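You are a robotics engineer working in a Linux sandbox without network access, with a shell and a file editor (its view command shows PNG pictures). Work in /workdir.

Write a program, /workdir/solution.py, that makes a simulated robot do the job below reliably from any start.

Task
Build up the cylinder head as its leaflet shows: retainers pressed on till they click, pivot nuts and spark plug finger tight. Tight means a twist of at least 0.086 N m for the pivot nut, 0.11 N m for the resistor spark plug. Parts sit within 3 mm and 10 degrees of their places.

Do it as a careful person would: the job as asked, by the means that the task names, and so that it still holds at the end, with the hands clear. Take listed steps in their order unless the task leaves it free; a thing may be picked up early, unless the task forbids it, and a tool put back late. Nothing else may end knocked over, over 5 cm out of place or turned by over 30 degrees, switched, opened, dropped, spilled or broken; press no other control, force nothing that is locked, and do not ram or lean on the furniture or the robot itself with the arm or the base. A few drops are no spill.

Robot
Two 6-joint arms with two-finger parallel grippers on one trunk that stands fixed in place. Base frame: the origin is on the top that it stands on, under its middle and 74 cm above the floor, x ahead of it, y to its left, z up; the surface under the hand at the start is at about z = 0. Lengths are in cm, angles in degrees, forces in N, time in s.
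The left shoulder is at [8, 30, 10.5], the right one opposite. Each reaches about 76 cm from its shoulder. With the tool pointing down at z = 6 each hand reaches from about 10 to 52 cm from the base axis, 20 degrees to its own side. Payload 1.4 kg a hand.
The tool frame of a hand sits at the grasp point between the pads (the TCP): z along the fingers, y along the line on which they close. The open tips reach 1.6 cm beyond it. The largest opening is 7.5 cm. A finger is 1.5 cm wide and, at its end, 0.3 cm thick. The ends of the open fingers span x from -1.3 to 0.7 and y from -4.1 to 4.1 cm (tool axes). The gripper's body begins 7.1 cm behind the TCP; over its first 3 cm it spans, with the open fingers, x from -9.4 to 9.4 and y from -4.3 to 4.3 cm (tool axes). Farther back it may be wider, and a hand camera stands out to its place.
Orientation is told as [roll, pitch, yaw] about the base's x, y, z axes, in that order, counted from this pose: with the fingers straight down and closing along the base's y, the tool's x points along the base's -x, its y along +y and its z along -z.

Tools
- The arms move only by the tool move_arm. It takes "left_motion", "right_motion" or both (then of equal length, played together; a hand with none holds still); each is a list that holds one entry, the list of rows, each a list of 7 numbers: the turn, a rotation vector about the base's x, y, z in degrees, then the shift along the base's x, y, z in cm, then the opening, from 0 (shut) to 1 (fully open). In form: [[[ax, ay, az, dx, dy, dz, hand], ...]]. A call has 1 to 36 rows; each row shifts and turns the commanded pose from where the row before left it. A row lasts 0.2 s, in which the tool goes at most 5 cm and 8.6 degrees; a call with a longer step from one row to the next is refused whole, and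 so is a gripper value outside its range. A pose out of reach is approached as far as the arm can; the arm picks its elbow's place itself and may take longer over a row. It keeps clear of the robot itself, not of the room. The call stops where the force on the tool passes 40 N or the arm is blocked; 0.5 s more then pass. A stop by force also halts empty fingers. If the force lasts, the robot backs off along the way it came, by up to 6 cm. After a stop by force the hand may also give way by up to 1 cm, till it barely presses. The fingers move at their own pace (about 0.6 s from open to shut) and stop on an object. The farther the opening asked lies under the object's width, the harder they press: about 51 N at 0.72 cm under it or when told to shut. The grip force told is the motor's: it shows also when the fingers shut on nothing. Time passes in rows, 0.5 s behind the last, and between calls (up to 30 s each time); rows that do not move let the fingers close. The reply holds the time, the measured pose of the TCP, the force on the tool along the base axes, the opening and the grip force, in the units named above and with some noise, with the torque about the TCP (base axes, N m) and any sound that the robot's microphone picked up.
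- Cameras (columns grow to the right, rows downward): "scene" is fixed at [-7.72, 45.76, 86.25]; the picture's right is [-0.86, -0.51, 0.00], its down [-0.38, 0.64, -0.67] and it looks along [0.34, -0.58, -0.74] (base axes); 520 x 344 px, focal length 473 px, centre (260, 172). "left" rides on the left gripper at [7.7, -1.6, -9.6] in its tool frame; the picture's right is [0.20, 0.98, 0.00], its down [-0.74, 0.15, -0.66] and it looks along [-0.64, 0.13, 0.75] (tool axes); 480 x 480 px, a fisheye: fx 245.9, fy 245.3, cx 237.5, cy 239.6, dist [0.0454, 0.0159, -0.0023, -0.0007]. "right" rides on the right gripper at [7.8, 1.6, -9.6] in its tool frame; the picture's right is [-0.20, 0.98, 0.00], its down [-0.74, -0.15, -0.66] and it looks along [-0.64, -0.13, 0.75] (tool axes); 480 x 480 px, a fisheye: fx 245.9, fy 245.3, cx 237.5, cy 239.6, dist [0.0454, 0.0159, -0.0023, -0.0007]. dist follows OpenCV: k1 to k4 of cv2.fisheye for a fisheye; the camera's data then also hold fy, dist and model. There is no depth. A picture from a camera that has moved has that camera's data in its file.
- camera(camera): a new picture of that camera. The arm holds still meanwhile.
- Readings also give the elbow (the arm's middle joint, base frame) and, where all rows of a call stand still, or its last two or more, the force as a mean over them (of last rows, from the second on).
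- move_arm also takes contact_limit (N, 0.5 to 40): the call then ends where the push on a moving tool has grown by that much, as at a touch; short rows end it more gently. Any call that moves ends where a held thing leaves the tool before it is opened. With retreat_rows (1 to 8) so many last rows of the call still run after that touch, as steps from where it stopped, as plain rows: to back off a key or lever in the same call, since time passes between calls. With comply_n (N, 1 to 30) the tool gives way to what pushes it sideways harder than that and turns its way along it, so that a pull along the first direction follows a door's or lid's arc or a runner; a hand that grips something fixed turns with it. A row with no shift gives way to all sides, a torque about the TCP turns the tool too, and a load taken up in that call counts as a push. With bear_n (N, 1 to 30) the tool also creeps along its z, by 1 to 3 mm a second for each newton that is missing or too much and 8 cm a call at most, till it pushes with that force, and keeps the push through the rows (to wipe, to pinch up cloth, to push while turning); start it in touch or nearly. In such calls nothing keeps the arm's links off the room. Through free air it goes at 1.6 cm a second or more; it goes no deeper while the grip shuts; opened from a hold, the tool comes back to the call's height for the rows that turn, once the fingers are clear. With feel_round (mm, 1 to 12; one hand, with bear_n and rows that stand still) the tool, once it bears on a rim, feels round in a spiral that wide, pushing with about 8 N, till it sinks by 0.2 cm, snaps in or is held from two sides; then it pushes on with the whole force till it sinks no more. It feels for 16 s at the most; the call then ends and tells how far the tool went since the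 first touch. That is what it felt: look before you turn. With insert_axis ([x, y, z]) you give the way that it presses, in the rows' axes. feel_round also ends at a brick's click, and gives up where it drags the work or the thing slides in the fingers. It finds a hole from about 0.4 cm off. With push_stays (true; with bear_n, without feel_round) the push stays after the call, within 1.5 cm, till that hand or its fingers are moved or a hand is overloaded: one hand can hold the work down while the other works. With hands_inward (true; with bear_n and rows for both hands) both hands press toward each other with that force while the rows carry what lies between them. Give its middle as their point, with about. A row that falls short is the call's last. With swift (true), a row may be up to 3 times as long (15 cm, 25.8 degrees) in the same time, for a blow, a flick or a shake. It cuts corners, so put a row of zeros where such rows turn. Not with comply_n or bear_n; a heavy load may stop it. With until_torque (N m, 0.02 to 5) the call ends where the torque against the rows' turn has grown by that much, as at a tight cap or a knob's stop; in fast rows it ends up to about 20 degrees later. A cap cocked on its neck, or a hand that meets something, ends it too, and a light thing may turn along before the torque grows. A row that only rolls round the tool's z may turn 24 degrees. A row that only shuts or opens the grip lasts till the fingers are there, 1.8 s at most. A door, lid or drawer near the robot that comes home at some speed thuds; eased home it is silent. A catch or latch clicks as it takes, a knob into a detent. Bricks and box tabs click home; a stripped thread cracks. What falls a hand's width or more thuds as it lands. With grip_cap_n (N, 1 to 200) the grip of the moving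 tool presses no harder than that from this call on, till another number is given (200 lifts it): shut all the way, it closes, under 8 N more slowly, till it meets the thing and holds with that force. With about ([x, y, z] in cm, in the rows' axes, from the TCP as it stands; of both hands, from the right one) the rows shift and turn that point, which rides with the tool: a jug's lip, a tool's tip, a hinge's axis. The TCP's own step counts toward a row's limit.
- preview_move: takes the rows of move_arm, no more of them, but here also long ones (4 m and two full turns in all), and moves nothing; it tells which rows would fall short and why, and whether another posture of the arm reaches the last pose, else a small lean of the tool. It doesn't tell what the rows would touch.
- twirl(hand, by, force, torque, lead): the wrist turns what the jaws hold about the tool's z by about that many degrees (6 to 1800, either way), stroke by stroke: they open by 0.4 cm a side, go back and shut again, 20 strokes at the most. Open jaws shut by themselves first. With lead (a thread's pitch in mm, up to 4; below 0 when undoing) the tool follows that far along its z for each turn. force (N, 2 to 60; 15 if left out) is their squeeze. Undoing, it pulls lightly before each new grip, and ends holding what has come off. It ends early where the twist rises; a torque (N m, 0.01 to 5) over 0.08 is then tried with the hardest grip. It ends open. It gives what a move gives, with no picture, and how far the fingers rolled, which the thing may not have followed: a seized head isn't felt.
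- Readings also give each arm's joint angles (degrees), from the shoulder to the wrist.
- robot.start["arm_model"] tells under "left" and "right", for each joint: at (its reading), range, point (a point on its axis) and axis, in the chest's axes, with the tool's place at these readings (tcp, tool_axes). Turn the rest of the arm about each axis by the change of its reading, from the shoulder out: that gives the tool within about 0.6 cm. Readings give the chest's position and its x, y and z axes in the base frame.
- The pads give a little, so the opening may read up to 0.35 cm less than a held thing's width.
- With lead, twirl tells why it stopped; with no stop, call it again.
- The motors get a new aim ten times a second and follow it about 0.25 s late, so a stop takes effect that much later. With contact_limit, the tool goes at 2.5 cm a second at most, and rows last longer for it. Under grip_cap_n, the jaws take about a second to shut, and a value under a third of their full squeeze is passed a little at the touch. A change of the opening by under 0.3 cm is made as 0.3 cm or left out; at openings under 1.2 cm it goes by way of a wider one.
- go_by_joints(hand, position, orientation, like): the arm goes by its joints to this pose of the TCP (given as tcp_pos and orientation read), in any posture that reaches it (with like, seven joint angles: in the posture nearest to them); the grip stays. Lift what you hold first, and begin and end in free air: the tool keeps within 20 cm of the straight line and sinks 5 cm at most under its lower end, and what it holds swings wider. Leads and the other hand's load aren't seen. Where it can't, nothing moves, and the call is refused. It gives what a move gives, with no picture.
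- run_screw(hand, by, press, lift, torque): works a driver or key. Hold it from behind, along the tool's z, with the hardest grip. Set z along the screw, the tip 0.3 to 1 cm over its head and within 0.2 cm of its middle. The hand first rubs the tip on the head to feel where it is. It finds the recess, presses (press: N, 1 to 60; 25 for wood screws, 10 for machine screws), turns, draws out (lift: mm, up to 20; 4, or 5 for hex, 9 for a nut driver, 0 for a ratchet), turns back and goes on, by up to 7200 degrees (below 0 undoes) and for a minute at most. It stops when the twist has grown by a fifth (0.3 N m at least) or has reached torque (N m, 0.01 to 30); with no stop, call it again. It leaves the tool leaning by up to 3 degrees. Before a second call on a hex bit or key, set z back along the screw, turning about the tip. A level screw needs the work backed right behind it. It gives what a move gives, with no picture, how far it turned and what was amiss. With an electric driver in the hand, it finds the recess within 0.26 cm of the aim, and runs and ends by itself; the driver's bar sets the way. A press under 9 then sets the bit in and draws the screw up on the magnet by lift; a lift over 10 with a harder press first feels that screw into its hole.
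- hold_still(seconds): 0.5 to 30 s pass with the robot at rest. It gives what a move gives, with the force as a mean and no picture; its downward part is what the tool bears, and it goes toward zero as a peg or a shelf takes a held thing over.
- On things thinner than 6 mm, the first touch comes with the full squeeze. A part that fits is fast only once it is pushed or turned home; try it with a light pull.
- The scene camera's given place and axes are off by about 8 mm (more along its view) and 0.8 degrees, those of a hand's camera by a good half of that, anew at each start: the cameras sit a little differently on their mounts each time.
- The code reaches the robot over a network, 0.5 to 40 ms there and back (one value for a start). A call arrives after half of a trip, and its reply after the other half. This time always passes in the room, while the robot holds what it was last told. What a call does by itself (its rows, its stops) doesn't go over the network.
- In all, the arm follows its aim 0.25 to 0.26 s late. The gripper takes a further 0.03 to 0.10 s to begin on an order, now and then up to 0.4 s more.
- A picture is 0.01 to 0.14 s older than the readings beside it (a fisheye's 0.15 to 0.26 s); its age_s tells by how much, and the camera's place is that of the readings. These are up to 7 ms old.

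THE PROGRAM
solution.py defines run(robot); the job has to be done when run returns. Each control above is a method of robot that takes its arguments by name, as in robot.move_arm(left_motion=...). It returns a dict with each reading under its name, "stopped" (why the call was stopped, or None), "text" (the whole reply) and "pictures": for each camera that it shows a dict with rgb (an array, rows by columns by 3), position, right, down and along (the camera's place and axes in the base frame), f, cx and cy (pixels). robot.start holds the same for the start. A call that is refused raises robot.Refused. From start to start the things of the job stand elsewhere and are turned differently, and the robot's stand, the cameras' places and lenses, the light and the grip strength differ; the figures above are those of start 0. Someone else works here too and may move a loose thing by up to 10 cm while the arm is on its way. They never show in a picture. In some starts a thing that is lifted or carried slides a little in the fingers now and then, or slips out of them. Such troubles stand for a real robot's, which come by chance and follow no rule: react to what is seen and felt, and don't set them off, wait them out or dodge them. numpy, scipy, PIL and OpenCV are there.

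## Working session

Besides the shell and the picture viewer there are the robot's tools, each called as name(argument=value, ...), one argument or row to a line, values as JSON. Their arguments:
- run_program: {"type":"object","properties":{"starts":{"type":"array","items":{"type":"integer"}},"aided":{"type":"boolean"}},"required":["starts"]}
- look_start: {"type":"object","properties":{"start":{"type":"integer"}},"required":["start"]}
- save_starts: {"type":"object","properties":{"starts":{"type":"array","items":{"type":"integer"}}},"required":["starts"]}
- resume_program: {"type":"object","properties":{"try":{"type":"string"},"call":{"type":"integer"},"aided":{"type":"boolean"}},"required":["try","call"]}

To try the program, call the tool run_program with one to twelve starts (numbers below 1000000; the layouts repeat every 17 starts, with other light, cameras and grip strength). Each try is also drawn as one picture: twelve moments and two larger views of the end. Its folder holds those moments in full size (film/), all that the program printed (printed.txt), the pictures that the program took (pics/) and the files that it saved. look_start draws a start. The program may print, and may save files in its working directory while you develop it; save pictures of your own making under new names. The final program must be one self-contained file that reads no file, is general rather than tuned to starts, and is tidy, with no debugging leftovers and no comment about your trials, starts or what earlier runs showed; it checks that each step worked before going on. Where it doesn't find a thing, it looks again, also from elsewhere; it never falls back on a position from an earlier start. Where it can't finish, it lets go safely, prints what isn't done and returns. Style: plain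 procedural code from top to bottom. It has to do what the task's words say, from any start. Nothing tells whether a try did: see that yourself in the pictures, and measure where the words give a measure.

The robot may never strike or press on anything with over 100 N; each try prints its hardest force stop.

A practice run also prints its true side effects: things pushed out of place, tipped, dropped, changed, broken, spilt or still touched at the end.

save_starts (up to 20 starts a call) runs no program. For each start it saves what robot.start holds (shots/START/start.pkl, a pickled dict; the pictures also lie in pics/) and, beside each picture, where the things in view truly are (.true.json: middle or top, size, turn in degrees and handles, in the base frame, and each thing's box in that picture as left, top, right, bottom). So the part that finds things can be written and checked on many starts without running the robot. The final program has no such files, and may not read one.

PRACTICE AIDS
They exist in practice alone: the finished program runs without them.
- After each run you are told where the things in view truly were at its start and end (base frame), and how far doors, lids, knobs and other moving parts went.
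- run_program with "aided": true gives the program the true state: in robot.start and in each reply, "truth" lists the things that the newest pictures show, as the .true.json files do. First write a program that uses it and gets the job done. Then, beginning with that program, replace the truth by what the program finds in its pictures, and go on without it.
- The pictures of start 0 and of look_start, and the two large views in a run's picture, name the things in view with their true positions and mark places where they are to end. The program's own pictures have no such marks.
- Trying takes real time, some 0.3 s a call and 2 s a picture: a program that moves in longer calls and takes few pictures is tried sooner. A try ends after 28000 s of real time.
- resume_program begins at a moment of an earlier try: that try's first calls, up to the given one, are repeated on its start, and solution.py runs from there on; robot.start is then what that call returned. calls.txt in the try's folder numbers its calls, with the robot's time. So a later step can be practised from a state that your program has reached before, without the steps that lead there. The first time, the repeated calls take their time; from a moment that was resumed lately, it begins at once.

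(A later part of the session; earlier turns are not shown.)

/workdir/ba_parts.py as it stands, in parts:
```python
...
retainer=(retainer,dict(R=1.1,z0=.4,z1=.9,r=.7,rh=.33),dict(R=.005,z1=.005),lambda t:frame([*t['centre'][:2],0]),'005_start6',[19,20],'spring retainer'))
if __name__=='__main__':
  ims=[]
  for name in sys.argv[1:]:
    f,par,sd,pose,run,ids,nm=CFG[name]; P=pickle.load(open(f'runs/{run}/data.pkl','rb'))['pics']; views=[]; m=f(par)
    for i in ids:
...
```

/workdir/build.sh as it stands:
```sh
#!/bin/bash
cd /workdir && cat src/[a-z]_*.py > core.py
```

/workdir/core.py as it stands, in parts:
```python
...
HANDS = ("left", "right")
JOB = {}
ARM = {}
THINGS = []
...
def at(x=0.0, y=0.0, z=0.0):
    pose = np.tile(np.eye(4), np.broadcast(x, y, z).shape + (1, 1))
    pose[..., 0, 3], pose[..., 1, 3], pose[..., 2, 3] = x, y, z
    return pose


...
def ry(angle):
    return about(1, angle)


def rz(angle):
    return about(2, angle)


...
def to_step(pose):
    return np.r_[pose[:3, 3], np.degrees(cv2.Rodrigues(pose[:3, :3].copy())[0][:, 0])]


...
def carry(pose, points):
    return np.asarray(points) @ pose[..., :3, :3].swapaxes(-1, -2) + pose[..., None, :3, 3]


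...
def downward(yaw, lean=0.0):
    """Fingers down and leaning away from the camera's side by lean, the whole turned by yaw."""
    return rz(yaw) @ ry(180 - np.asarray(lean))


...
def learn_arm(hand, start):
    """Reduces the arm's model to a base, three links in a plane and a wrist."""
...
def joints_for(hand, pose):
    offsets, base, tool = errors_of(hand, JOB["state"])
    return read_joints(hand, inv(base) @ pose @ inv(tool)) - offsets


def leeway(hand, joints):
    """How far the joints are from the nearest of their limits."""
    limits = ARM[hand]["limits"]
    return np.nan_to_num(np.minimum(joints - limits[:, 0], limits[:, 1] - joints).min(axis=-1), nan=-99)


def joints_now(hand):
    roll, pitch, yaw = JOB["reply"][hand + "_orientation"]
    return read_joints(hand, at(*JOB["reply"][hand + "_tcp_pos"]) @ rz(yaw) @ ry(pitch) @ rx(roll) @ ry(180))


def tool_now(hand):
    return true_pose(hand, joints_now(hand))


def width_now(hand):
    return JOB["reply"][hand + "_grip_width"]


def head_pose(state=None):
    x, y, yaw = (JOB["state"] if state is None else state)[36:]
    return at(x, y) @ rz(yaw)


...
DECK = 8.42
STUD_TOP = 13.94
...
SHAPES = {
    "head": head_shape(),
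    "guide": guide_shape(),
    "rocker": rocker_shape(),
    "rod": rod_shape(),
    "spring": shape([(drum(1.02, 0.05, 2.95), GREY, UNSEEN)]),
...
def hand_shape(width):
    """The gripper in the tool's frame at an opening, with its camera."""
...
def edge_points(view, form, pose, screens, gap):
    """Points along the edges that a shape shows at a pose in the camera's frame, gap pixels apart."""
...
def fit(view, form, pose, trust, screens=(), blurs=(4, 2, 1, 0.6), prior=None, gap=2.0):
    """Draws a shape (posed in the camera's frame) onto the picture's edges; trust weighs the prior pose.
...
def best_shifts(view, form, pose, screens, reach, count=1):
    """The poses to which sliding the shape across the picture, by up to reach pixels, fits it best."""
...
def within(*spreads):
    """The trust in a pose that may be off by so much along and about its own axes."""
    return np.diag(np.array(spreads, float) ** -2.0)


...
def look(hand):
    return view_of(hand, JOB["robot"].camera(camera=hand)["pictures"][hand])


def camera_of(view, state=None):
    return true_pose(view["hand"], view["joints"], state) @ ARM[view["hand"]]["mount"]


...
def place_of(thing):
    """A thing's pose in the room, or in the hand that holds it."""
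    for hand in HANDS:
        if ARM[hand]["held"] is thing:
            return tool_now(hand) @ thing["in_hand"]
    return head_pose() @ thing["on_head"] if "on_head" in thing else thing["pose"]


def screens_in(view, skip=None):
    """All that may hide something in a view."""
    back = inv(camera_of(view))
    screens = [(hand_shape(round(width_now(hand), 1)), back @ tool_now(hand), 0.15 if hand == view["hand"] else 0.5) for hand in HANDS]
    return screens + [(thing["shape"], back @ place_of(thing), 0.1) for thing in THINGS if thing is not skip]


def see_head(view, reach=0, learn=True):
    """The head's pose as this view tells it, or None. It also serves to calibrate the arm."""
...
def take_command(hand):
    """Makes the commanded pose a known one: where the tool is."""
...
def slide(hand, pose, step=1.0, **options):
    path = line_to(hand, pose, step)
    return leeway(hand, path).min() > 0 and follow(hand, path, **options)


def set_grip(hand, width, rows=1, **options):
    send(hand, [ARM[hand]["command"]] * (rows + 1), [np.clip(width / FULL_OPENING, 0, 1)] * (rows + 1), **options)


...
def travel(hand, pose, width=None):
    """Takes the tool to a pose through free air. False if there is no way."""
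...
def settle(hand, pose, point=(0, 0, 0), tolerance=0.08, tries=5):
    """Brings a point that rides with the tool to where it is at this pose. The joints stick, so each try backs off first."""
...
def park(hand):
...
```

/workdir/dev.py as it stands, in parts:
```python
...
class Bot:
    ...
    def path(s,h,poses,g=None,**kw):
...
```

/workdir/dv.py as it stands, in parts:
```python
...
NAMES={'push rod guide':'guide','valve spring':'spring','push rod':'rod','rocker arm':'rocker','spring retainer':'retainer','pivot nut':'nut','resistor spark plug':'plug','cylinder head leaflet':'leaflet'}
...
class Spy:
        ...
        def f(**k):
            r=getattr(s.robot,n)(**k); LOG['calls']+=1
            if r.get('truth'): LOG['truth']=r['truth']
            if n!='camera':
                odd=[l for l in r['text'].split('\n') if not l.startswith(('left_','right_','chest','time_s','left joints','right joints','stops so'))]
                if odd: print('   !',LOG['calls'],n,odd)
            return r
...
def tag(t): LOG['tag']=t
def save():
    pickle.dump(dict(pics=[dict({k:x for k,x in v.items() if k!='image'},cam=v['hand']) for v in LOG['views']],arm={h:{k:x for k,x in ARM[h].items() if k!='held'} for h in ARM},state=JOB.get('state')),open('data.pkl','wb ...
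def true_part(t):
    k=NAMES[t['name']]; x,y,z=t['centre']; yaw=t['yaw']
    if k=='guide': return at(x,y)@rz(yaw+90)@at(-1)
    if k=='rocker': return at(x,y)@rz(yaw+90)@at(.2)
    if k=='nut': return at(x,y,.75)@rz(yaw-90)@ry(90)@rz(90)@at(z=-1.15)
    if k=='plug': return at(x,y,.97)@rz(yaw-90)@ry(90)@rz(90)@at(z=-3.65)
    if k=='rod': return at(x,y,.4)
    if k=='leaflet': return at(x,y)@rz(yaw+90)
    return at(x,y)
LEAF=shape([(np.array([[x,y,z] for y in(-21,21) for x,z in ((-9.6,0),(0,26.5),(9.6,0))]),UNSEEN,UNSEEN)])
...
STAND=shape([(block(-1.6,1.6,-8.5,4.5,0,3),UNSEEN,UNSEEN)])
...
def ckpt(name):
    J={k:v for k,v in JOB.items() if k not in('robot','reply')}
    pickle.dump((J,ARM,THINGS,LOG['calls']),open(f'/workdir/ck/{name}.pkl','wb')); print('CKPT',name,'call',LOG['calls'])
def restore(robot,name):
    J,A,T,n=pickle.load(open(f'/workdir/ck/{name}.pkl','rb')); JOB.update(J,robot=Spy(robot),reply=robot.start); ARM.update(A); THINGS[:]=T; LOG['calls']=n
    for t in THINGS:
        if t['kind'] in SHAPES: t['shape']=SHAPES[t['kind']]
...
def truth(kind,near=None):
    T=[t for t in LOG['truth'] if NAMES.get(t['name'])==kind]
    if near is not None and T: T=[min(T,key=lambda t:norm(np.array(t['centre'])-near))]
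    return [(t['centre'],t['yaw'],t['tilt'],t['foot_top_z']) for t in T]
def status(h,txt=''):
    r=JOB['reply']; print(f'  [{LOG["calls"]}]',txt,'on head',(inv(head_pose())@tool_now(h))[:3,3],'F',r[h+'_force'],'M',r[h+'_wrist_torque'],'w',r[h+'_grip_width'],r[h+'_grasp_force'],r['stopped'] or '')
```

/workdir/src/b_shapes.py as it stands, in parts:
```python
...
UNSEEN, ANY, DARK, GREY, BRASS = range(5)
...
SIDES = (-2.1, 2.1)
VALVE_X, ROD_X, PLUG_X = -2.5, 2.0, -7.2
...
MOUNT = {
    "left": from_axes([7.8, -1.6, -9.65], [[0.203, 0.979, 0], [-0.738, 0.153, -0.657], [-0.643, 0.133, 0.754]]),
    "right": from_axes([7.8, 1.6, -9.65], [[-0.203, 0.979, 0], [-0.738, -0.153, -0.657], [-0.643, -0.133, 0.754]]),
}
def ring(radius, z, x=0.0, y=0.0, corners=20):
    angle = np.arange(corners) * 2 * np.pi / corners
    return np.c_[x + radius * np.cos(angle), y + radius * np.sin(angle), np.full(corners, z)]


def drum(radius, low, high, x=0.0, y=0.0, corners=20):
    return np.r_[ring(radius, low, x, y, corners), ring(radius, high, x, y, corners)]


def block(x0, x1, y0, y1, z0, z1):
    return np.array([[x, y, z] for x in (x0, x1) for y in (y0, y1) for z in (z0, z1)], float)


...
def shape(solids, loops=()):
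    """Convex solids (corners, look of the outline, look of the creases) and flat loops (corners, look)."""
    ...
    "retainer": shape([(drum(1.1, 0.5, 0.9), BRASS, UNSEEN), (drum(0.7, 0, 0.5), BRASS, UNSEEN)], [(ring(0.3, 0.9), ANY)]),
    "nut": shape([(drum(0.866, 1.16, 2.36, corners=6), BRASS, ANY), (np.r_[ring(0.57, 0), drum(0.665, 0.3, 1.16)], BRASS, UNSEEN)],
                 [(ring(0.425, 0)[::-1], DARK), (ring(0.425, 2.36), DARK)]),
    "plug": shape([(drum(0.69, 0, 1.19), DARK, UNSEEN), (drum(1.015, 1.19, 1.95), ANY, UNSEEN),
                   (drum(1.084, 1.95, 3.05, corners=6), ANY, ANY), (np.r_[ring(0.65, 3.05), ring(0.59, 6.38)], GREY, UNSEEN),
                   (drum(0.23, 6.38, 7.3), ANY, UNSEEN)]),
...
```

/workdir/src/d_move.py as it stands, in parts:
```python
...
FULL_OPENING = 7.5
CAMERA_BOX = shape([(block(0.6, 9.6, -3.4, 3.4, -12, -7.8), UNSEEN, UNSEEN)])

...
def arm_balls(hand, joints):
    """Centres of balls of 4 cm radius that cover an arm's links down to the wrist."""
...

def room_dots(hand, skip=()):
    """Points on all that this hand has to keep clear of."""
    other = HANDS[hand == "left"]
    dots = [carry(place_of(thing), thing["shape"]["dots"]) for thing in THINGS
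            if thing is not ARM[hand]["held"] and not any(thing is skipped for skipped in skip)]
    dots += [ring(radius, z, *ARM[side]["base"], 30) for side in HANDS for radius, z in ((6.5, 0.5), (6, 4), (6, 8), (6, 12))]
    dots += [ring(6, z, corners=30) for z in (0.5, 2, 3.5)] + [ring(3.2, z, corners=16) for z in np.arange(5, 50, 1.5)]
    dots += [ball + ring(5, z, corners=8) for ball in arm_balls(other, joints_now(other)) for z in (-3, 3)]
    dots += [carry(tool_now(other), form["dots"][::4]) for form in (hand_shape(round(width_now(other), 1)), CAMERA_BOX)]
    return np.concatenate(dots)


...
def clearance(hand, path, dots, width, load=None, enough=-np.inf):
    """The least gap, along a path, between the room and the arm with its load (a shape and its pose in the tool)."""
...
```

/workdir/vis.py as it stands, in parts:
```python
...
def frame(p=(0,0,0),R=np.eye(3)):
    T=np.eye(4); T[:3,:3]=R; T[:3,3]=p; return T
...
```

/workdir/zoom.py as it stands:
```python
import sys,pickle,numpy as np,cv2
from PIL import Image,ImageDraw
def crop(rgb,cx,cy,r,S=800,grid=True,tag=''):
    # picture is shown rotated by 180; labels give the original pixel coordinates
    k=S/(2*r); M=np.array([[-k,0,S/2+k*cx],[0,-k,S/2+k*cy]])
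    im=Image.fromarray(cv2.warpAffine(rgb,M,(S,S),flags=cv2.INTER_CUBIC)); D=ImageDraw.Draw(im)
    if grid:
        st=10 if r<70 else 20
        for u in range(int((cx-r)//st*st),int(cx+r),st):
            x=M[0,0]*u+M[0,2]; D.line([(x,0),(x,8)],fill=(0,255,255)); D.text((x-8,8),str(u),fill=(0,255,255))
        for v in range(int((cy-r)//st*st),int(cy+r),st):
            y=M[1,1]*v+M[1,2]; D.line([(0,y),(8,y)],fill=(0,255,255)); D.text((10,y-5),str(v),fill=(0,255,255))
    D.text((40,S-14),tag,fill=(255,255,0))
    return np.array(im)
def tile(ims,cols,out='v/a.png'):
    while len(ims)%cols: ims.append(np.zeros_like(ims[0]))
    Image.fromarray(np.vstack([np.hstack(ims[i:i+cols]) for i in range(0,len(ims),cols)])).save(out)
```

run_program(
  starts=[1,0],
  aided=true,
)

```text
start 1: the program ran to its end; ended at 77 s after 42 calls; force stops 0; side effects: none; picture: runs/010_start1/film.png
truly, at the start (base frame, cm): push rod guide middle [26.9, 3.1, 0.8], turned 12.0 degrees; valve spring middle [38.3, 35.2, 1.5], turned 62.0 degrees; push rod middle [41.1, 0.3, 6.1], turned -90.0 degrees; rocker arm middle [27.1, -20.9, 0.9], turned -8.0 degrees; valve spring middle [21.6, 8.5, 1.5], turned 169.0 degrees; push rod middle [41.1, -4.1, 6.1], turned -90.0 degrees; rocker arm middle [49.3, -2.1, 0.9], turned 144.0 degrees; spring retainer middle [39.2, 30.5, 0.5], turned -66.0 degrees; pivot nut middle [46.9, -9.3, 0.8], turned 4.0 degrees; spring retainer middle [47.7, 10.2, 0.5], turned -22.0 degrees; pivot nut middle [36.6, -21.7, 0.8], turned -42.0 degrees; resistor spark plug middle [48.8, 18.3, 0.9], turned -171.0 degrees; cylinder head leaflet middle [65.0, 20.7, 13.3], turned -90.0 degrees
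truly, at the end (base frame, cm): push rod guide middle [26.9, 3.1, 0.8], turned 12.0 degrees; valve spring middle [38.3, 35.2, 1.5], turned 62.0 degrees; push rod middle [41.1, 0.3, 6.1], turned -90.0 degrees; rocker arm middle [27.1, -20.9, 0.9], turned -8.0 degrees; valve spring middle [21.6, 8.5, 1.5], turned 169.0 degrees; push rod middle [41.1, -4.1, 6.1], turned -90.0 degrees; rocker arm middle [49.3, -2.1, 0.9], turned 144.0 degrees; pivot nut middle [46.9, -9.3, 0.8], turned 4.0 degrees; spring retainer middle [47.7, 10.2, 0.5], turned -22.0 degrees; pivot nut middle [36.6, -21.7, 0.8], turned -42.0 degrees; resistor spark plug middle [48.8, 18.3, 0.9], turned -171.0 degrees; cylinder head leaflet middle [65.0, 20.7, 13.3], turned -90.0 degrees
[37. 16.  0.]
left [0.79 0.78 0.73 0.77 0.77 0.75 0.72 0.72 0.76]
[-0.25  0.62 -0.91  0.97  0.47  1.67  0.    0.   -0.35  0.07 -0.54 -0.01 -0.01 -0.02  0.17  0.05  0.07  0.04  0.    0.    0.    0.    0.    0.    0.    0.    0.    0.
  0.    0.    0.    0.    0.    0.    0.    0.   36.94 16.   -0.03] 2.306616094
right [0.76 0.73 0.55 0.64 0.69 0.74 0.71 0.7  0.71]
[ 0.25  0.61 -0.9   0.97  0.47  1.67 -0.45  0.46 -0.35  0.08 -0.55  0.04 -0.01 -0.02  0.17  0.05  0.07  0.04  0.71 -1.24  1.65 -0.17  0.38  4.58  0.45 -0.46  0.66 -1.5
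  0.29 -0.11  0.    0.01  0.02 -0.1   0.3   0.12 36.62 16.75  0.52] 4.2600122140000005
CKPT 1_cal call 42

start 0: the program ran to its end; ended at 76 s after 42 calls; force stops 0; side effects: none; picture: runs/010_start0/film.png
truly, at the start (base frame, cm): push rod guide middle [18.5, -20.9, 0.8], turned 128.0 degrees; valve spring middle [11.9, 1.8, 1.5], turned 93.0 degrees; push rod middle [36.1, -19.7, 6.1], turned -90.0 degrees; rocker arm middle [34.9, 7.4, 0.9], turned -61.0 degrees; valve spring middle [18.5, -4.7, 1.5], turned -126.0 degrees; push rod middle [36.1, -24.1, 6.1], turned -90.0 degrees; rocker arm middle [25.6, -28.9, 0.9], turned -12.0 degrees; spring retainer middle [43.2, -18.2, 0.5], turned 29.0 degrees; pivot nut middle [8.5, -3.3, 0.8], turned 129.0 degrees; spring retainer middle [37.0, 14.4, 0.5], turned -1.0 degrees; pivot nut middle [45.9, -27.5, 0.8], turned 19.0 degrees; resistor spark plug middle [42.7, -9.3, 0.9], turned -6.0 degrees; cylinder head leaflet middle [61.7, -1.3, 13.3], turned -89.0 degrees
truly, at the end (base frame, cm): push rod guide middle [18.5, -20.9, 0.8], turned 128.0 degrees; push rod middle [36.1, -19.7, 6.1], turned -90.0 degrees; rocker arm middle [34.9, 7.4, 0.9], turned -61.0 degrees; valve spring middle [18.5, -4.7, 1.5], turned -126.0 degrees; push rod middle [36.1, -24.1, 6.1], turned -90.0 degrees; rocker arm middle [25.6, -28.9, 0.9], turned -12.0 degrees; spring retainer middle [43.2, -18.2, 0.5], turned 29.0 degrees; pivot nut middle [8.5, -3.3, 0.8], turned 129.0 degrees; spring retainer middle [37.0, 14.4, 0.5], turned -1.0 degrees; pivot nut middle [45.9, -27.5, 0.8], turned 19.0 degrees; resistor spark plug middle [42.7, -9.3, 0.9], turned -6.0 degrees
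[32. -4.  0.]
left [0.67 0.74 0.73 0.73 0.75 0.55 0.76 0.71 0.77]
[ 1.31 -0.18  0.29 -4.62 -1.68  1.36 -0.   -0.    0.35  1.02 -0.35  0.11 -0.04  0.07  0.09  0.18  0.07  0.01  0.    0.    0.    0.    0.    0.    0.    0.    0.    0.
  0.    0.    0.    0.    0.    0.    0.    0.   34.39 -3.76  1.34] 2.204350468
right [0.75 0.66 0.69 0.72 0.59 0.77 0.72 0.71 0.78]
[ 0.66 -0.19  0.3  -4.62 -1.68  1.37 -0.4   0.21  0.35  1.02 -0.34  0.03 -0.04  0.07  0.08  0.18  0.07  0.01 -0.62 -0.57 -0.49 -1.61  1.37 -0.7   0.4  -0.21  0.01 -0.82
  0.53 -0.05 -0.02  0.   -0.04 -0.43  0.19 -0.   33.57 -3.91  0.6 ] 4.445313187
CKPT 0_cal call 42
```

```bash
cd /workdir && cat > src/f_handle.py <<'EOF'


# ---------------------------------------------------------------- handling

def trust_in(axes, *spreads):
    """The trust in a pose whose spreads are told along other axes; axes is the pose seen from those."""
    turn = np.kron(np.eye(2), axes[:3, :3])
    return turn.T @ within(*spreads) @ turn


def see_on_table(view, thing, reach=0):
    """Corrects the pose of a thing that rests on the table. Gives the share of its edges that were found."""
    camera, form, screens = camera_of(view), thing["shape"], screens_in(view, thing)
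    guess = inv(camera) @ thing["pose"]
    trust = trust_in(thing["pose"], 2, 2, 0.1, 0.5, 0.5, 15 if thing["kind"] in ("guide", "rocker", "nut", "plug") else 0.1)
    fits = [fit(view, form, start, trust, screens, (3, 2, 1, 0.6), guess, 1.5)
            for start in (best_shifts(view, form, guess, screens, reach, 2) if reach else [guess])]
    pose, score, _ = max(fits, key=lambda result: result[1])
    thing["pose"] = camera @ pose
    view.setdefault("fits", []).append((thing["kind"], pose, score))
    return score


def see_in_hand(view, spreads=(0.2, 0.05, 0.1, 1, 3, 1), blurs=(3, 2, 1, 0.6)):
    """Corrects the held thing's pose in the hand. Gives the share of its edges that were found."""
    arm = ARM[view["hand"]]
    thing = arm["held"]
    pose, score, _ = fit(view, thing["shape"], inv(arm["mount"]) @ thing["in_hand"], trust_in(thing["in_hand"], *spreads),
                         screens_in(view, thing), blurs, gap=1.5)
    thing["in_hand"] = arm["mount"] @ pose
    view.setdefault("fits", []).append((thing["kind"], pose, score))
    return score


def grasp_at(point, yaw, lean):
    """The tool's pose in a thing's frame with the ends of the pads at a point."""
    return at(*point) @ downward(yaw, lean) @ at(0, 0, -0.9)
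EOF
./build.sh; cat >> dv.py <<'EOF'
def regauge():
    rods=[t['pose'][:3,3] for t in THINGS if t['kind']=='rod']; c=np.mean(rods,0)[:2]-[4.1,-17.9]
    G=head_pose()@at(*-c); JOB['gauge']=G
    for t in THINGS:
        if 'pose' in t: t['pose']=G@t['pose']
def get(kind,i=0): return [t for t in THINGS if t['kind']==kind][i]
def brief(T): return np.r_[to_step(T)]
def xpick(h,thing,g,opening,force=30,hover=3.5):
    tag('pick '+thing['kind'])
    assert travel(h,at(z=hover)@thing['pose']@g,opening),'no way'
    s=see_on_table(look(h),thing,25); print('  seen',s)
    slide(h,at(z=2)@thing['pose']@g); s=see_on_table(look(h),thing,6); print('  seen',s,'settle',settle(h,at(z=2)@thing['pose']@g,tolerance=.12))
    slide(h,thing['pose']@g,.5); s=see_on_table(look(h),thing,4); print('  seen',s,'off',brief(inv(thing['pose']@g)@tool_now(h)))
    set_grip(h,0,4,grip_cap_n=force); status(h,'closed')
    I=inv(tool_now(h))@thing['pose']; e=inv(g)
    thing['in_hand']=at(*((I-e)[:3,3]*[1,0,1]))@e; ARM[h]['held']=thing
    slide(h,at(z=3)@tool_now(h)); I=thing['in_hand']; s=see_in_hand(look(h)); print('  in hand',s,brief(thing['in_hand']@inv(I))[3:],(thing['in_hand']-I)[:3,3])
def xalign(h,goal,lift,tol=.05):
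    thing=ARM[h]['held']; tag('align')
    assert travel(h,head_pose()@at(z=lift+1)@goal@inv(thing['in_hand'])),'no way'
    for k in range(3):
        v=look(h); H=see_head(v,6 if k==0 else 0); I=thing['in_hand']; s=see_in_hand(v); 
        print('  head',v['head_score'],'hand',s,(thing['in_hand']-I)[:3,3],'part on head',brief(inv(goal)@inv(H)@place_of(thing)))
        if k==2: break
        print('  settle',settle(h,H@at(z=lift)@goal@inv(thing['in_hand']),thing['in_hand'][:3,3],tol))
    return H
EOF
cat > show.py <<'EOF'
import sys,pickle,numpy as np
from core import *
from zoom import crop,tile
import cv2
def overlay(v,r=None,size=400,c=None):
    S=[]
    for k,pose,sc in v.get('fits',[]):
        scr=[(hand_shape(round(v['width'],1)),inv(v['mount']),.15)]
        S.append(edge_points(v,SHAPES[k],pose,scr,3)['pixels'])
    U=np.concatenate(S) if S else np.zeros((0,2))
    if c is None: c=U.mean(0) if len(U) else np.array([237,215])
    r=r or (max(30,np.ptp(U,axis=0).max()*.8) if len(U) else 120)
    im=crop(v['rgb'],*c,r,size,False,f"{v.get('i','')} {v['tag']} {[round(float(f[2]),2) for f in v.get('fits',[])]} {v.get('head_score',0):.2f}"); k=size/2/r
    for u in U: cv2.circle(im,(int(16*(size/2-k*(u[0]-c[0]))),int(16*(size/2-k*(u[1]-c[1])))),12,(0,255,0),-1,cv2.LINE_AA,4)
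    return im
if __name__=='__main__':
    P=pickle.load(open('runs/'+sys.argv[1]+'/data.pkl','rb'))['pics']
    for i,p in enumerate(P): p['i']=i
    ids=eval(sys.argv[2].replace('N',str(len(P)))); r=float(sys.argv[4]) if len(sys.argv)>4 else None; cols=int(sys.argv[3])
    tile([overlay(P[i],r,min(1500//cols,600),np.array([240,240]) if r and r>200 else None) for i in ids],cols)
EOF
cat > solution.py <<'EOF'
import sys; sys.path.insert(0,'/workdir')
from dv import *
def run(robot):
    restore(robot,'1_cal'); regauge(); h='left'
    try:
        G=get('guide'); best=None
        for yaw in (0,180):
            for lean in (0,10,15,20,25,30):
                g=grasp_at([1.4,0,1.],yaw,lean); print(yaw,lean,[leeway(h,joints_for(h,T@g)).round() for T in (G['pose'],at(z=4)@G['pose'],head_pose()@at(z=15.2),head_pose()@at(z=8.4))])
        g=grasp_at([1.4,0,1.],0,15)
        xpick(h,G,g,7.5)
        H=xalign(h,at(z=DECK),STUD_TOP-DECK+.3); ckpt('1_guide_over')
        for z in (13.2,12.6,11.5,10,8.6,8.2):
            slide(h,H@at(z=z)@inv(G['in_hand']),.3); status(h,z); v=look(h); print('    ',brief(inv(H)@place_of(G)),truth('guide'))
        set_grip(h,7.3); slide(h,at(z=7)@tool_now(h)); look(h); print(truth('guide')); ckpt('1_guide')
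    finally: save()
EOF
```

```text
(no output)
```

resume_program(
  try="010_start1",
  call=42,
  aided=true,
)

```text
start 1: the program crashed; ended at 77 s after 0 calls; force stops 0; side effects: none; picture: runs/011_start1/film.png
truly, at the start (base frame, cm): push rod guide middle [26.9, 3.1, 0.8], turned 12.0 degrees; valve spring middle [38.3, 35.2, 1.5], turned 62.0 degrees; push rod middle [41.1, 0.3, 6.1], turned -90.0 degrees; rocker arm middle [27.1, -20.9, 0.9], turned -8.0 degrees; valve spring middle [21.6, 8.5, 1.5], turned 169.0 degrees; push rod middle [41.1, -4.1, 6.1], turned -90.0 degrees; rocker arm middle [49.3, -2.1, 0.9], turned 144.0 degrees; spring retainer middle [39.2, 30.5, 0.5], turned -66.0 degrees; pivot nut middle [46.9, -9.3, 0.8], turned 4.0 degrees; spring retainer middle [47.7, 10.2, 0.5], turned -22.0 degrees; pivot nut middle [36.6, -21.7, 0.8], turned -42.0 degrees; resistor spark plug middle [48.8, 18.3, 0.9], turned -171.0 degrees; cylinder head leaflet middle [65.0, 20.7, 13.3], turned -90.0 degrees
truly, at the end (base frame, cm): push rod guide middle [26.9, 3.1, 0.8], turned 12.0 degrees; valve spring middle [38.3, 35.2, 1.5], turned 62.0 degrees; push rod middle [41.1, 0.3, 6.1], turned -90.0 degrees; rocker arm middle [27.1, -20.9, 0.9], turned -8.0 degrees; valve spring middle [21.6, 8.5, 1.5], turned 169.0 degrees; push rod middle [41.1, -4.1, 6.1], turned -90.0 degrees; rocker arm middle [49.3, -2.1, 0.9], turned 144.0 degrees; spring retainer middle [39.2, 30.5, 0.5], turned -66.0 degrees; pivot nut middle [46.9, -9.3, 0.8], turned 4.0 degrees; spring retainer middle [47.7, 10.2, 0.5], turned -22.0 degrees; pivot nut middle [36.6, -21.7, 0.8], turned -42.0 degrees; resistor spark plug middle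 [48.8, 18.3, 0.9], turned -171.0 degrees; cylinder head leaflet middle [65.0, 20.7, 13.3], turned -90.0 degrees
0 0 [np.float64(-34.0), np.float64(-34.0), np.float64(-7.0), np.float64(11.0)]
0 10 [np.float64(-37.0), np.float64(-37.0), np.float64(7.0), np.float64(23.0)]
0 15 [np.float64(-38.0), np.float64(-38.0), np.float64(13.0), np.float64(29.0)]
0 20 [np.float64(-40.0), np.float64(-40.0), np.float64(19.0), np.float64(35.0)]
0 25 [np.float64(-42.0), np.float64(-42.0), np.float64(25.0), np.float64(41.0)]
0 30 [np.float64(-43.0), np.float64(-43.0), np.float64(32.0), np.float64(47.0)]
180 0 [np.float64(31.0), np.float64(22.0), np.float64(-34.0), np.float64(-34.0)]
180 10 [np.float64(42.0), np.float64(34.0), np.float64(-37.0), np.float64(-37.0)]
180 15 [np.float64(48.0), np.float64(39.0), np.float64(-38.0), np.float64(-38.0)]
180 20 [np.float64(54.0), np.float64(45.0), np.float64(-40.0), np.float64(-40.0)]
180 25 [np.float64(52.0), np.float64(51.0), np.float64(-41.0), np.float64(-41.0)]
180 30 [np.float64(47.0), np.float64(53.0), np.float64(-45.0), np.float64(-43.0)]
Traceback (most recent call last):
  File "solution.py", line 11, in run
    xpick(h,G,g,7.5)
    ~~~~~^^^^^^^^^^^
  File "/workdir/dv.py", line 70, in xpick
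    assert travel(h,at(z=hover)@thing['pose']@g,opening),'no way'
           ~~~~~~^^^^^^^^^^^^^^^^^^^^^^^^^^^^^^^^^^^^^^^
AssertionError: no way
```

```bash
cd /workdir && python3 - <<'EOF'
import re
s=open('src/b_shapes.py').read()
s=s.replace('''    "nut": shape([(drum(0.866, 1.16, 2.36, corners=6), BRASS, ANY), (np.r_[ring(0.57, 0), drum(0.665, 0.3, 1.16)], BRASS, UNSEEN)],
''','''    "nut": shape([(carry(rz(30), drum(0.866, 1.16, 2.36, corners=6)), BRASS, ANY),
                  (np.r_[ring(0.57, 0), drum(0.665, 0.3, 1.16)], BRASS, UNSEEN)],
''')
s=s.replace('(drum(1.084, 1.95, 3.05, corners=6), ANY, ANY)','(drum(1.03, 1.95, 3.05), UNSEEN, UNSEEN)')
open('src/b_shapes.py','w').write(s)
s=open('src/f_handle.py').read()
s=s[:s.index('def grasp_at')]
open('src/f_handle.py','w').write(s)
EOF
cat > src/g_plan.py <<'EOF'


# ---------------------------------------------------------------- choosing hand, grasp and way

ROUND = np.arange(0, 360, 15)
PARTS = {
    "guide": dict(width=6.62, gap=0.44, force=35, pads=(1.9, 0, 1.0), depth=0.9, yaws=(0, 180), leans=range(-10, 36, 5),
                  rests=[at(-1)]),
    "rocker": dict(width=1.94, gap=0.6, force=35, pads=(0.2, 0, 1.1), depth=0.9, yaws=(0, 180), leans=range(-10, 36, 5),
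                   rests=[at()]),
    "spring": dict(width=2.1, gap=0.55, force=20, pads=(0, 0, 2.1), depth=0.9, yaws=ROUND, leans=range(-10, 36, 5),
                   rests=[at()]),
    "retainer": dict(width=2.2, gap=0.55, force=35, pads=(0, 0, 0.7), depth=1.15, yaws=ROUND, leans=range(-10, 26, 5),
                     rests=[at()]),
    "rod": dict(width=0.6, gap=0.7, force=35, pads=(0, 0, 10.6), depth=0.9, yaws=ROUND, leans=range(-10, 41, 5),
                rests=[]),
    "nut": dict(width=1.73, gap=0.6, force=35, pads=(0, 0, 1.75), depth=1.15, yaws=ROUND[::2],
                leans=[*range(-10, 36, 5), 55, 65, 80, 90, 100, -80, -90, -100, -120], rests=[at(-1.2, 0, 0.75) @ ry(90)]),
    "plug": dict(width=2.17, gap=0.6, force=40, pads=(0, 0, 2.5), depth=1.0, yaws=ROUND[::2],
                 leans=[*range(-10, 36, 5), 55, 65, 80, 90, 100, -80, -90, -100, -120], rests=[at(-3, 0, 0.97) @ ry(90)]),
}
HOVER = 3.0


def opening_for(kind):
    return min(PARTS[kind]["width"] + 2 * PARTS[kind]["gap"], FULL_OPENING)


def grasps_of(kind):
    """Poses of the tool in a part's frame."""
    part = PARTS[kind]
    yaws, leans = np.meshgrid(part["yaws"], part["leans"])
    return at(*part["pads"]) @ downward(yaws.ravel(), leans.ravel()) @ at(z=-part["depth"])


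def strain(hand, tools, rises):
    """What it costs to work at these poses of the tool and so high above them; infinite where out of reach."""
    room = np.min([leeway(hand, joints_for(hand, at(z=rise) @ tools)) for rise in rises], axis=0)
    lean = np.degrees(np.arccos(-tools[..., 2, 2].clip(-1, 1)))
    return np.where(room > 2.5, 4 / np.maximum(room, 2.5) + (lean / 40) ** 2, np.inf)


def free_spots(thing, count=14):
    """Open places on the table, spread out before the robot."""
    spots = np.array([(x, y, 1.0) for x in range(14, 44, 2) for y in range(-44, 45, 2)])
    others = [carry(place_of(other), other["shape"]["dots"]) for other in THINGS if other is not thing]
    gaps = cKDTree(np.concatenate(others + [ring(10, 1, *ARM[hand]["base"]) for hand in HANDS])[:, :2]).query(spots[:, :2])[0]
    reach = np.min([norm(spots[:, :2] - ARM[hand]["base"], axis=1) for hand in HANDS], axis=0)
    merit, chosen = np.where((gaps > 5) & (reach > 17), np.minimum(gaps, 11) - 0.15 * abs(reach - 28), -np.inf), []
    while len(chosen) < count and merit.max() > -np.inf:
        chosen.append(spots[merit.argmax()])
        merit[norm(spots - chosen[-1], axis=1) < 7] = -np.inf
    return np.array(chosen).reshape(-1, 3)


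def choose_move(thing, goals, entry, lift=HOVER):
    """The first of the fewest and easiest moves that bring a part to one of its goals.

    A goal is entered from entry above it. Gives the hand, the grasp and where to set the part down on
    the way (or the goal's number), or None.
    """
    kind, opening = thing["kind"], opening_for(thing["kind"])
    grasps, spots = grasps_of(kind), free_spots(thing)
    stages = [(thing["pose"][None], (0, lift)), (np.array(goals), (0, entry, entry + 1.5))]
    stages += [((at(*spots[:, :2].T)[:, None] @ rz(ROUND[::2]) @ rest).reshape(-1, 4, 4), (0, HOVER)) for rest in PARTS[kind]["rests"]]
    poses, rises = np.concatenate([stage[0] for stage in stages]), [stage[1] for stage in stages for _ in stage[0]]
    outline, costs = np.r_[hand_shape(round(opening, 1))["corners"], CAMERA_BOX["corners"]], []
    for stage, heights in stages:
        usable = (carry(stage[0] @ grasps, outline)[..., 2].min(axis=1) > 0.02) & (abs((stage[0] @ grasps)[:, 2, 1]) < 0.15)
        cost = np.full((len(stage), 2, len(grasps)), np.inf)
        for number, hand in enumerate(HANDS):
            cost[:, number, usable] = strain(hand, stage[:, None] @ grasps[usable], heights)
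        costs.append(cost.reshape(len(stage), -1))
    costs, checked, is_goal = np.concatenate(costs), set(), np.isin(np.arange(len(poses)), 1 + np.arange(len(goals)))
    dots = {hand: room_dots(hand, [thing], alone=True) for hand in HANDS}
    while True:
        ahead, steps = np.where(is_goal, 0, np.inf), []
        for _ in range(3):
            arrive = costs + ahead[:, None]
            leave = costs + arrive.min(axis=0) + 4
            steps.append((leave.argmin(axis=1), arrive.argmin(axis=0)))
            ahead = np.where(is_goal, 0, leave.min(axis=1))
        if ahead[0] == np.inf:
            return None
        node, route = 0, []
        for grasp_from, node_with in steps[::-1]:
            if not is_goal[node]:
                route += [(node, grasp_from[node]), (node_with[grasp_from[node]], grasp_from[node])]
                node = route[-1][0]
        unchecked = [entry for entry in route if entry not in checked]
        if not unchecked:
            node, number = route[1]
            return HANDS[number // len(grasps)], grasps[number % len(grasps)], node - 1 if is_goal[node] else poses[node]
        for node, number in unchecked:
            hand, tool = HANDS[number // len(grasps)], poses[node] @ grasps[number % len(grasps)]
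            path = joints_for(hand, at(z=np.linspace(0, max(rises[node]), 4)) @ tool)
            gap = clearance(hand, path, dots[hand], opening, enough=0.1)
            costs[node, number] += np.inf if gap < 0.1 else 0.4 * max(1 / gap - 1.2, 0)
            checked.add((node, number))
EOF
python3 - <<'EOF'
s=open('/workdir/src/d_move.py').read()
s=s.replace('''def room_dots(hand, skip=()):
    """Points on all that this hand has to keep clear of."""''','''def room_dots(hand, skip=(), alone=False):
    """Points on all that this hand has to keep clear of, the other arm included unless alone."""''')
s=s.replace('''    dots += [ball + ring(5, z, corners=8) for ball in arm_balls(other, joints_now(other)) for z in (-3, 3)]
    dots += [carry(tool_now(other), form["dots"][::4]) for form in (hand_shape(round(width_now(other), 1)), CAMERA_BOX)]
''','''    if not alone:
        dots += [ball + ring(5, z, corners=8) for ball in arm_balls(other, joints_now(other)) for z in (-3, 3)]
        dots += [carry(tool_now(other), form["dots"][::4]) for form in (hand_shape(round(width_now(other), 1)), CAMERA_BOX)]
''')
s=s.replace('CAMERA_BOX = shape([(block(0.6, 9.6, -3.4, 3.4, -12, -7.8), UNSEEN, UNSEEN)])','''CAMERA_BOX = shape([(carry(at(7.8, 0, -9.65) @ ry(-41), block(-1.9, 1.9, -3.5, 3.5, -3.4, 0.3)), UNSEEN, UNSEEN),
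                    (block(0, 7, -2.5, 2.5, -13, -9.5), UNSEEN, UNSEEN)])''')
open('/workdir/src/d_move.py','w').write(s)
s=open('/workdir/dv.py').read()
s=s.replace("@rz(yaw-90)@ry(90)@rz(90)@","@rz(yaw-90)@ry(90)@")
s+='''
def offline(start):
    """set up the state from a saved start, with a perfect calibration"""
    d=pickle.load(open(f'/workdir/shots/{start}/start.pkl','rb')); import json
    T=json.load(open(f'/workdir/shots/{start}/pics/000_scene.true.json'))['things']
    JOB.update(reply=d,state=np.zeros(39)); THINGS.clear()
    for h in HANDS: learn_arm(h,d); ARM[h]['mount']=MOUNT[h]
    rods=np.mean([t['centre'] for t in T if t['name']=='push rod'],axis=0)
    JOB['state'][36:38]=rods[:2]-[4.1,-17.9]
    JOB['head']=dict(kind='head',shape=SHAPES['head'],on_head=np.eye(4)); THINGS.append(JOB['head'])
    THINGS.append(dict(kind='stand',shape=STAND,pose=at(*rods[:2])))
    for t in T:
        k=NAMES[t['name']]; THINGS.append(dict(kind=k,shape=LEAF if k=='leaflet' else SHAPES[k],pose=true_part(t)))
def descr(h,g,where,thing):
    T=thing['pose']@g; z=T[:3,2]
    return f"{h} lean@pick {np.degrees(np.arccos(-z[2])):.0f} lean in part {np.degrees(np.arccos(-g[2,2])):.0f} -> "+(f'goal{where}' if np.ndim(where)==0 else str(where[:3,3].round()))
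SEATS={'guide':[at(z=DECK)],'spring':[at(VALVE_X,y,DECK) for y in SIDES],'retainer':[at(VALVE_X,y,11.0) for y in SIDES],'rod':[at(ROD_X,y,1) for y in SIDES],'rocker':[at(0,y,11.82) for y in SIDES],'nut':[at(0,y,12.6) for y in SIDES],'plug':[at(PLUG_X,0,DECK-1.19)]}
ENTRY=dict(guide=5.9,spring=4.3,retainer=1.7,rod=9.5,rocker=2.4,nut=1.8,plug=1.6)
def goals_of(kind,i): return [head_pose()@SEATS[kind][i]@rz(a) for a in ([0] if kind in('guide','rocker') else ROUND)]
'''
open('/workdir/dv.py','w').write(s)
EOF
./build.sh; cat > t_plan.py <<'EOF'
from dv import *
for s in map(int,sys.argv[1:]):
    offline(s); print('start',s,JOB['state'][36:],len(THINGS))
    for kind in SEATS:
        for i,th in enumerate([t for t in THINGS if t['kind']==kind]):
            out=[];t0=time.time(); p0=th['pose'][:2,3].round()
            for n in range(4):
                m=choose_move(th,goals_of(kind,i),ENTRY[kind],4.5 if kind=='rod' else HOVER)
                if m is None: out.append('NONE'); break
                out.append(descr(*m,th))
                if np.ndim(m[2])==0: break
                th['pose']=m[2]
            th['on_head']=SEATS[kind][i]
            print('  ',kind,p0,out,round(time.time()-t0,1))
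EOF
python3 t_plan.py 0 1 2 3
```

```text
start 0 [32. -4.  0.] 15
   guide [ 19. -20.] ['right lean@pick 10 lean in part 10 -> [ 22. -43.   0.]', 'right lean@pick 15 lean in part 15 -> goal0'] 0.1
   spring [12.  2.] ['right lean@pick 15 lean in part 15 -> goal19'] 0.4
   spring [18. -5.] ['right lean@pick 20 lean in part 20 -> goal0'] 0.8
   retainer [ 43. -18.] ['right lean@pick 10 lean in part 10 -> goal20'] 0.6
   retainer [37. 14.] ['left lean@pick 15 lean in part 15 -> goal1'] 0.6
   rod [ 36. -20.] ['right lean@pick 30 lean in part 30 -> goal23'] 0.5
   rod [ 36. -24.] ['right lean@pick 35 lean in part 35 -> goal23'] 0.6
   rocker [35.  7.] ['left lean@pick 0 lean in part 0 -> [20. 14.  0.]', 'right lean@pick 15 lean in part 15 -> goal0'] 0.1
   rocker [ 26. -29.] ['right lean@pick 20 lean in part 20 -> goal0'] 0.0
   nut [ 8. -4.] ['left lean@pick 35 lean in part 55 -> goal0'] 0.1
   nut [ 46. -26.] ['right lean@pick 25 lean in part 65 -> goal0'] 0.1
   plug [43. -6.] ['right lean@pick 25 lean in part 65 -> goal6'] 0.1
start 1 [37. 16.  0.] 15
   guide [27.  2.] ['left lean@pick 0 lean in part 0 -> [26. 39.  0.]', 'left lean@pick 15 lean in part 15 -> goal0'] 0.1
   spring [38. 35.] ['left lean@pick 15 lean in part 15 -> goal23'] 0.3
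   spring [22.  8.] ['left lean@pick 10 lean in part 10 -> goal4'] 0.3
   retainer [39. 30.] ['left lean@pick 10 lean in part 10 -> goal23'] 0.6
   retainer [48. 10.] ['left lean@pick 10 lean in part 10 -> goal21'] 0.4
   rod [41.  0.] ['left lean@pick 25 lean in part 25 -> goal3'] 0.2
   rod [41. -4.] ['left lean@pick 25 lean in part 25 -> goal3'] 0.1
   rocker [ 27. -21.] ['right lean@pick 0 lean in part 0 -> [24. -2.  0.]', 'left lean@pick 15 lean in part 15 -> goal0'] 0.0
   rocker [49. -2.] ['right lean@pick 15 lean in part 15 -> [16.  4.  0.]', 'left lean@pick 15 lean in part 15 -> goal0'] 0.0
   nut [47. -8.] ['right lean@pick 35 lean in part 55 -> goal0'] 0.1
   nut [ 37. -21.] ['right lean@pick 0 lean in part 90 -> [25. -2.  1.]', 'left lean@pick 35 lean in part 55 -> goal0'] 0.2
   plug [49. 15.] ['left lean@pick 35 lean in part 55 -> goal23'] 0.1
start 2 [37.  6.  0.] 15
   guide [18.  1.] ['left lean@pick 20 lean in part 20 -> goal0'] 0.0
   spring [41. 32.] ['left lean@pick 20 lean in part 20 -> goal0'] 0.6
   spring [47.  3.] ['left lean@pick 15 lean in part 15 -> goal5'] 0.2
   retainer [35. 21.] ['left lean@pick 15 lean in part 15 -> goal0'] 0.7
   retainer [41. 18.] ['left lean@pick 15 lean in part 15 -> goal0'] 0.7
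   rod [ 41. -10.] ['left lean@pick 35 lean in part 35 -> goal3'] 0.2
   rod [ 41. -14.] ['left lean@pick 40 lean in part 40 -> goal3'] 0.3
   rocker [ 54. -16.] ['right lean@pick 30 lean in part 30 -> goal0'] 0.0
   rocker [22. 17.] ['left lean@pick 20 lean in part 20 -> goal0'] 0.0
   nut [36. -3.] ['NONE'] 0.1
   nut [49. -5.] ['NONE'] 0.0
   plug [22. -0.] ['right lean@pick 35 lean in part 55 -> goal5'] 0.1
start 3 [27. -9.  0.] 15
   guide [  5. -12.] ['NONE'] 0.1
   spring [11. -1.] ['right lean@pick 10 lean in part 10 -> goal19'] 0.5
   spring [37. -9.] ['right lean@pick 10 lean in part 10 -> goal21'] 0.5
   retainer [15. -2.] ['right lean@pick 5 lean in part 5 -> goal18'] 0.7
   retainer [38. -4.] ['right lean@pick 10 lean in part 10 -> goal19'] 0.7
   rod [ 31. -25.] ['right lean@pick 25 lean in part 25 -> goal23'] 0.5
   rod [ 31. -29.] ['right lean@pick 30 lean in part 30 -> goal0'] 0.6
   rocker [ 12. -18.] ['NONE'] 0.1
   rocker [19. 12.] ['left lean@pick 25 lean in part 25 -> goal0'] 0.0
   nut [ 15. -28.] ['NONE'] 0.1
   nut [ 27. -35.] ['right lean@pick 35 lean in part 55 -> goal0'] 0.1
   plug [ 37. -22.] ['right lean@pick 10 lean in part 80 -> goal1'] 0.1
```

```bash
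cd /workdir && cat >> dv.py <<'EOF'
def xput(h,pose):
    thing=ARM[h]['held']; tag('put')
    assert travel(h,at(z=3)@pose@inv(thing['in_hand'])),'no way'
    slide(h,at(z=-.3)@pose@inv(thing['in_hand']),.5); status(h,'down'); print('   z',place_of(thing)[2,3]-pose[2,3])
    thing['pose']=at(*(place_of(thing)-pose)[:2,3])@pose; ARM[h]['held']=None
    set_grip(h,opening_for(thing['kind']),2); slide(h,at(z=3.5)@tool_now(h)); print('  seen',see_on_table(look(h),thing,6))
def fetch(thing,i):
    kind=thing['kind']; goals=goals_of(kind,i)
    for n in range(4):
        h,g,where=choose_move(thing,goals,ENTRY[kind],4.5 if kind=='rod' else HOVER); print(descr(h,g,where,thing))
        park(HANDS[h=='left'])
        xpick(h,thing,g,opening_for(kind),PARTS[kind]['force'])
        if np.ndim(where)==0: return h,inv(head_pose())@goals[where]
        xput(h,where)
def xrelease(h,goal,rise,w=None):
    thing=ARM[h]['held']; set_grip(h,w or opening_for(thing['kind']),2); ARM[h]['held']=None; thing['on_head']=goal
    slide(h,at(z=rise)@tool_now(h)); tag('released'); look(h); print('truth',truth(thing['kind']))
EOF
cat > solution.py <<'EOF'
import sys; sys.path.insert(0,'/workdir')
from dv import *
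def run(robot):
    restore(robot,'1_cal'); regauge()
    try:
        G=get('guide'); h,goal=fetch(G,0)
        H=xalign(h,goal,STUD_TOP-DECK+.3); JOB['H']=H; ckpt('1_guide_over')
        for z in (13.2,12.6,11.5,10,8.6,8.2):
            slide(h,H@at(z=z)@inv(G['in_hand']),.3); status(h,z); v=look(h); print('    ',brief(inv(H)@place_of(G)),truth('guide'))
        xrelease(h,goal,7); ckpt('1_guide')
    finally: save()
EOF
```

```text
(no output)
```

resume_program(
  try="010_start1",
  call=42,
  aided=true,
)

```text
start 1: the program ran to its end; ended at 157 s after 53 calls; force stops 0; side effects: none; picture: runs/012_start1/film.png
truly, at the start (base frame, cm): push rod guide middle [26.9, 3.1, 0.8], turned 12.0 degrees; valve spring middle [38.3, 35.2, 1.5], turned 62.0 degrees; push rod middle [41.1, 0.3, 6.1], turned -90.0 degrees; rocker arm middle [27.1, -20.9, 0.9], turned -8.0 degrees; valve spring middle [21.6, 8.5, 1.5], turned 169.0 degrees; push rod middle [41.1, -4.1, 6.1], turned -90.0 degrees; rocker arm middle [49.3, -2.1, 0.9], turned 144.0 degrees; spring retainer middle [39.2, 30.5, 0.5], turned -66.0 degrees; pivot nut middle [46.9, -9.3, 0.8], turned 4.0 degrees; spring retainer middle [47.7, 10.2, 0.5], turned -22.0 degrees; pivot nut middle [36.6, -21.7, 0.8], turned -42.0 degrees; resistor spark plug middle [48.8, 18.3, 0.9], turned -171.0 degrees; cylinder head leaflet middle [65.0, 20.7, 13.3], turned -90.0 degrees
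truly, at the end (base frame, cm): push rod guide middle [38.2, 16.0, 12.5], turned -90.0 degrees; valve spring middle [38.3, 35.2, 1.5], turned 62.0 degrees; push rod middle [41.1, 0.3, 6.1], turned -90.0 degrees; rocker arm middle [27.1, -20.9, 0.9], turned -8.0 degrees; valve spring middle [21.6, 8.5, 1.5], turned 169.0 degrees; push rod middle [41.1, -4.1, 6.1], turned -90.0 degrees; rocker arm middle [49.3, -2.1, 0.9], turned 144.0 degrees; spring retainer middle [39.2, 30.5, 0.5], turned -66.0 degrees; pivot nut middle [46.9, -9.3, 0.8], turned 4.0 degrees; spring retainer middle [47.7, 10.2, 0.5], turned -22.0 degrees; pivot nut middle [36.6, -21.7, 0.8], turned -42.0 degrees; resistor spark plug middle [48.8, 18.3, 0.9], turned -171.0 degrees; cylinder head leaflet middle [65.0, 20.7, 13.3], turned -90.0 degrees
left lean@pick 0 lean in part 0 -> [28. 45.  0.]
  seen 0.7995930248109767
  seen 0.8015523780882663 settle [-0.06  0.04  0.04]
  seen 0.7865226755089553 off [ 0.13 -0.03  0.08 -0.1  -0.   -0.08]
  [51] closed on head [-10.66 -12.1    1.54] F [0.5, 0.5, 1.2] M [-0.02, -0.02, 0.01] w 6.57 34.3 
  in hand 0.8181066279790644 [ 0.04 -0.73 -0.07] [-0.06  0.02  0.06]
  [55] down on head [-8.09 26.32  1.56] F [-0.7, -0.9, 4.9] M [0.2, -0.04, 0.01] w 6.57 33.6 
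   z -0.13510914774840144
  seen 0.7923190754766275
left lean@pick 15 lean in part 15 -> goal0
  seen 0.8164413053693661
  seen 0.8287484178116055 settle [0.05 0.03 0.02]
  seen 0.8074001529869178 off [-0.02 -0.3   0.19  0.29 -0.14 -0.07]
  [67] closed on head [-8.44 26.29  1.53] F [1.0, 0.6, 2.8] M [0.02, 0.04, 0.01] w 6.57 34.4 
  in hand 0.8186607038847634 [0.49 0.06 0.83] [-0.    0.03 -0.  ]
  head 0.7581896822569524 hand 0.7942772000184596 [-0.02  0.    0.04] part on head [ 0.03 -0.05  6.82  0.32  0.27  0.1 ]
  settle [ 0.   -0.07  0.01]
  head 0.773838151851877 hand 0.8134978011831838 [-0.   -0.01  0.02] part on head [ 0.04  0.17  5.75  0.6  -0.19  0.39]
  settle [ 0.02 -0.02 -0.03]
  head 0.7695734732776092 hand 0.8073019541425119 [ 0.01 -0.   -0.01] part on head [-0.03  0.01  5.88  0.56 -0.02  0.17]
CKPT 1_guide_over call 80
  [81] 13.2 on head [ 1.54  0.01 14.62] F [1.6, -1.0, -0.3] M [0.06, 0.0, 0.01] w 6.57 34.6 
     [-0.15  0.13 12.99  0.43  0.88  0.05] [([37.8, 15.9, 13.8], -91.0, 1, [12.9, 14.7])]
  [83] 12.6 on head [ 1.54 -0.04 14.08] F [2.8, -1.6, 1.8] M [0.03, 0.06, 0.0] w 6.58 34.3 
     [-0.15  0.09 12.45  0.43  0.89 -0.05] [([37.8, 15.9, 13.3], -91.0, 1, [12.5, 14.2])]
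  [85] 11.5 on head [ 1.51 -0.05 14.06] F [-0.5, 0.3, 4.9] M [0.17, 0.11, -0.01] w 6.57 34.2 
     [-0.14  0.05 12.38 -0.29 -0.74 -0.07] [([37.8, 15.9, 13.4], -91.0, 1, [12.5, 14.2])]
  [87] 10 on head [ 1.51 -0.12 13.95] F [-1.8, 0.4, 13.0] M [0.36, 0.21, 0.02] w 6.58 34.3 
     [-0.1  -0.03 12.23 -0.81 -2.16 -0.15] [([37.8, 15.9, 13.4], -91.0, 1, [12.5, 14.3])]
  [89] 8.6 on head [ 2.03  0.03 12.51] F [-1.0, -1.3, 13.6] M [0.42, 0.13, 0.08] w 6.58 34.5 
     [ 0.46  0.12 10.78 -0.59 -2.76  0.29] [([38.2, 16.0, 12.5], -90.0, 19, [11.1, 14.0])]
  [91] 8.2 on head [ 1.98 -0.12 12.48] F [-1.1, 0.4, 12.6] M [0.33, 0.13, 0.13] w 6.58 34.5 
     [ 0.42 -0.03 10.73 -0.77 -3.26  0.03] [([38.2, 16.0, 12.5], -90.0, 20, [11.1, 14.0])]
truth [([38.2, 16.0, 12.5], -90.0, 20, [11.1, 14.0])]
CKPT 1_guide call 95
```

```bash
cd /workdir && cat > solution.py <<'EOF'
import sys; sys.path.insert(0,'/workdir')
from dv import *
def run(robot):
    restore(robot,'1_guide_over'); h='left'; G=get('guide'); H=JOB['H']
    def rep(t): status(h,t); print('    ',JOB['reply']['time_s'],brief(inv(H)@place_of(G)))
    try:
        for dx,dy in ((-.2,0),(.2,.1),(0,-.2),(.15,.15)):
            slide(h,H@at(z=13.0)@inv(G['in_hand']),.3)
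            settle(h,H@at(dx,dy,z=12.8)@inv(G['in_hand']),tries=0); slide(h,H@at(dx,dy,12.6)@inv(G['in_hand']),.3); rep('start')
            JOB['reply']=JOB['robot'].move_arm(left_motion=[[[0,0,0,0,0,0,0]]*2],bear_n=5,feel_round=4,insert_axis=[0,0,-1]); rep('felt')
            take_command(h); look(h); print(truth('guide'))
    finally: save()
EOF
```

```text
(no output)
```

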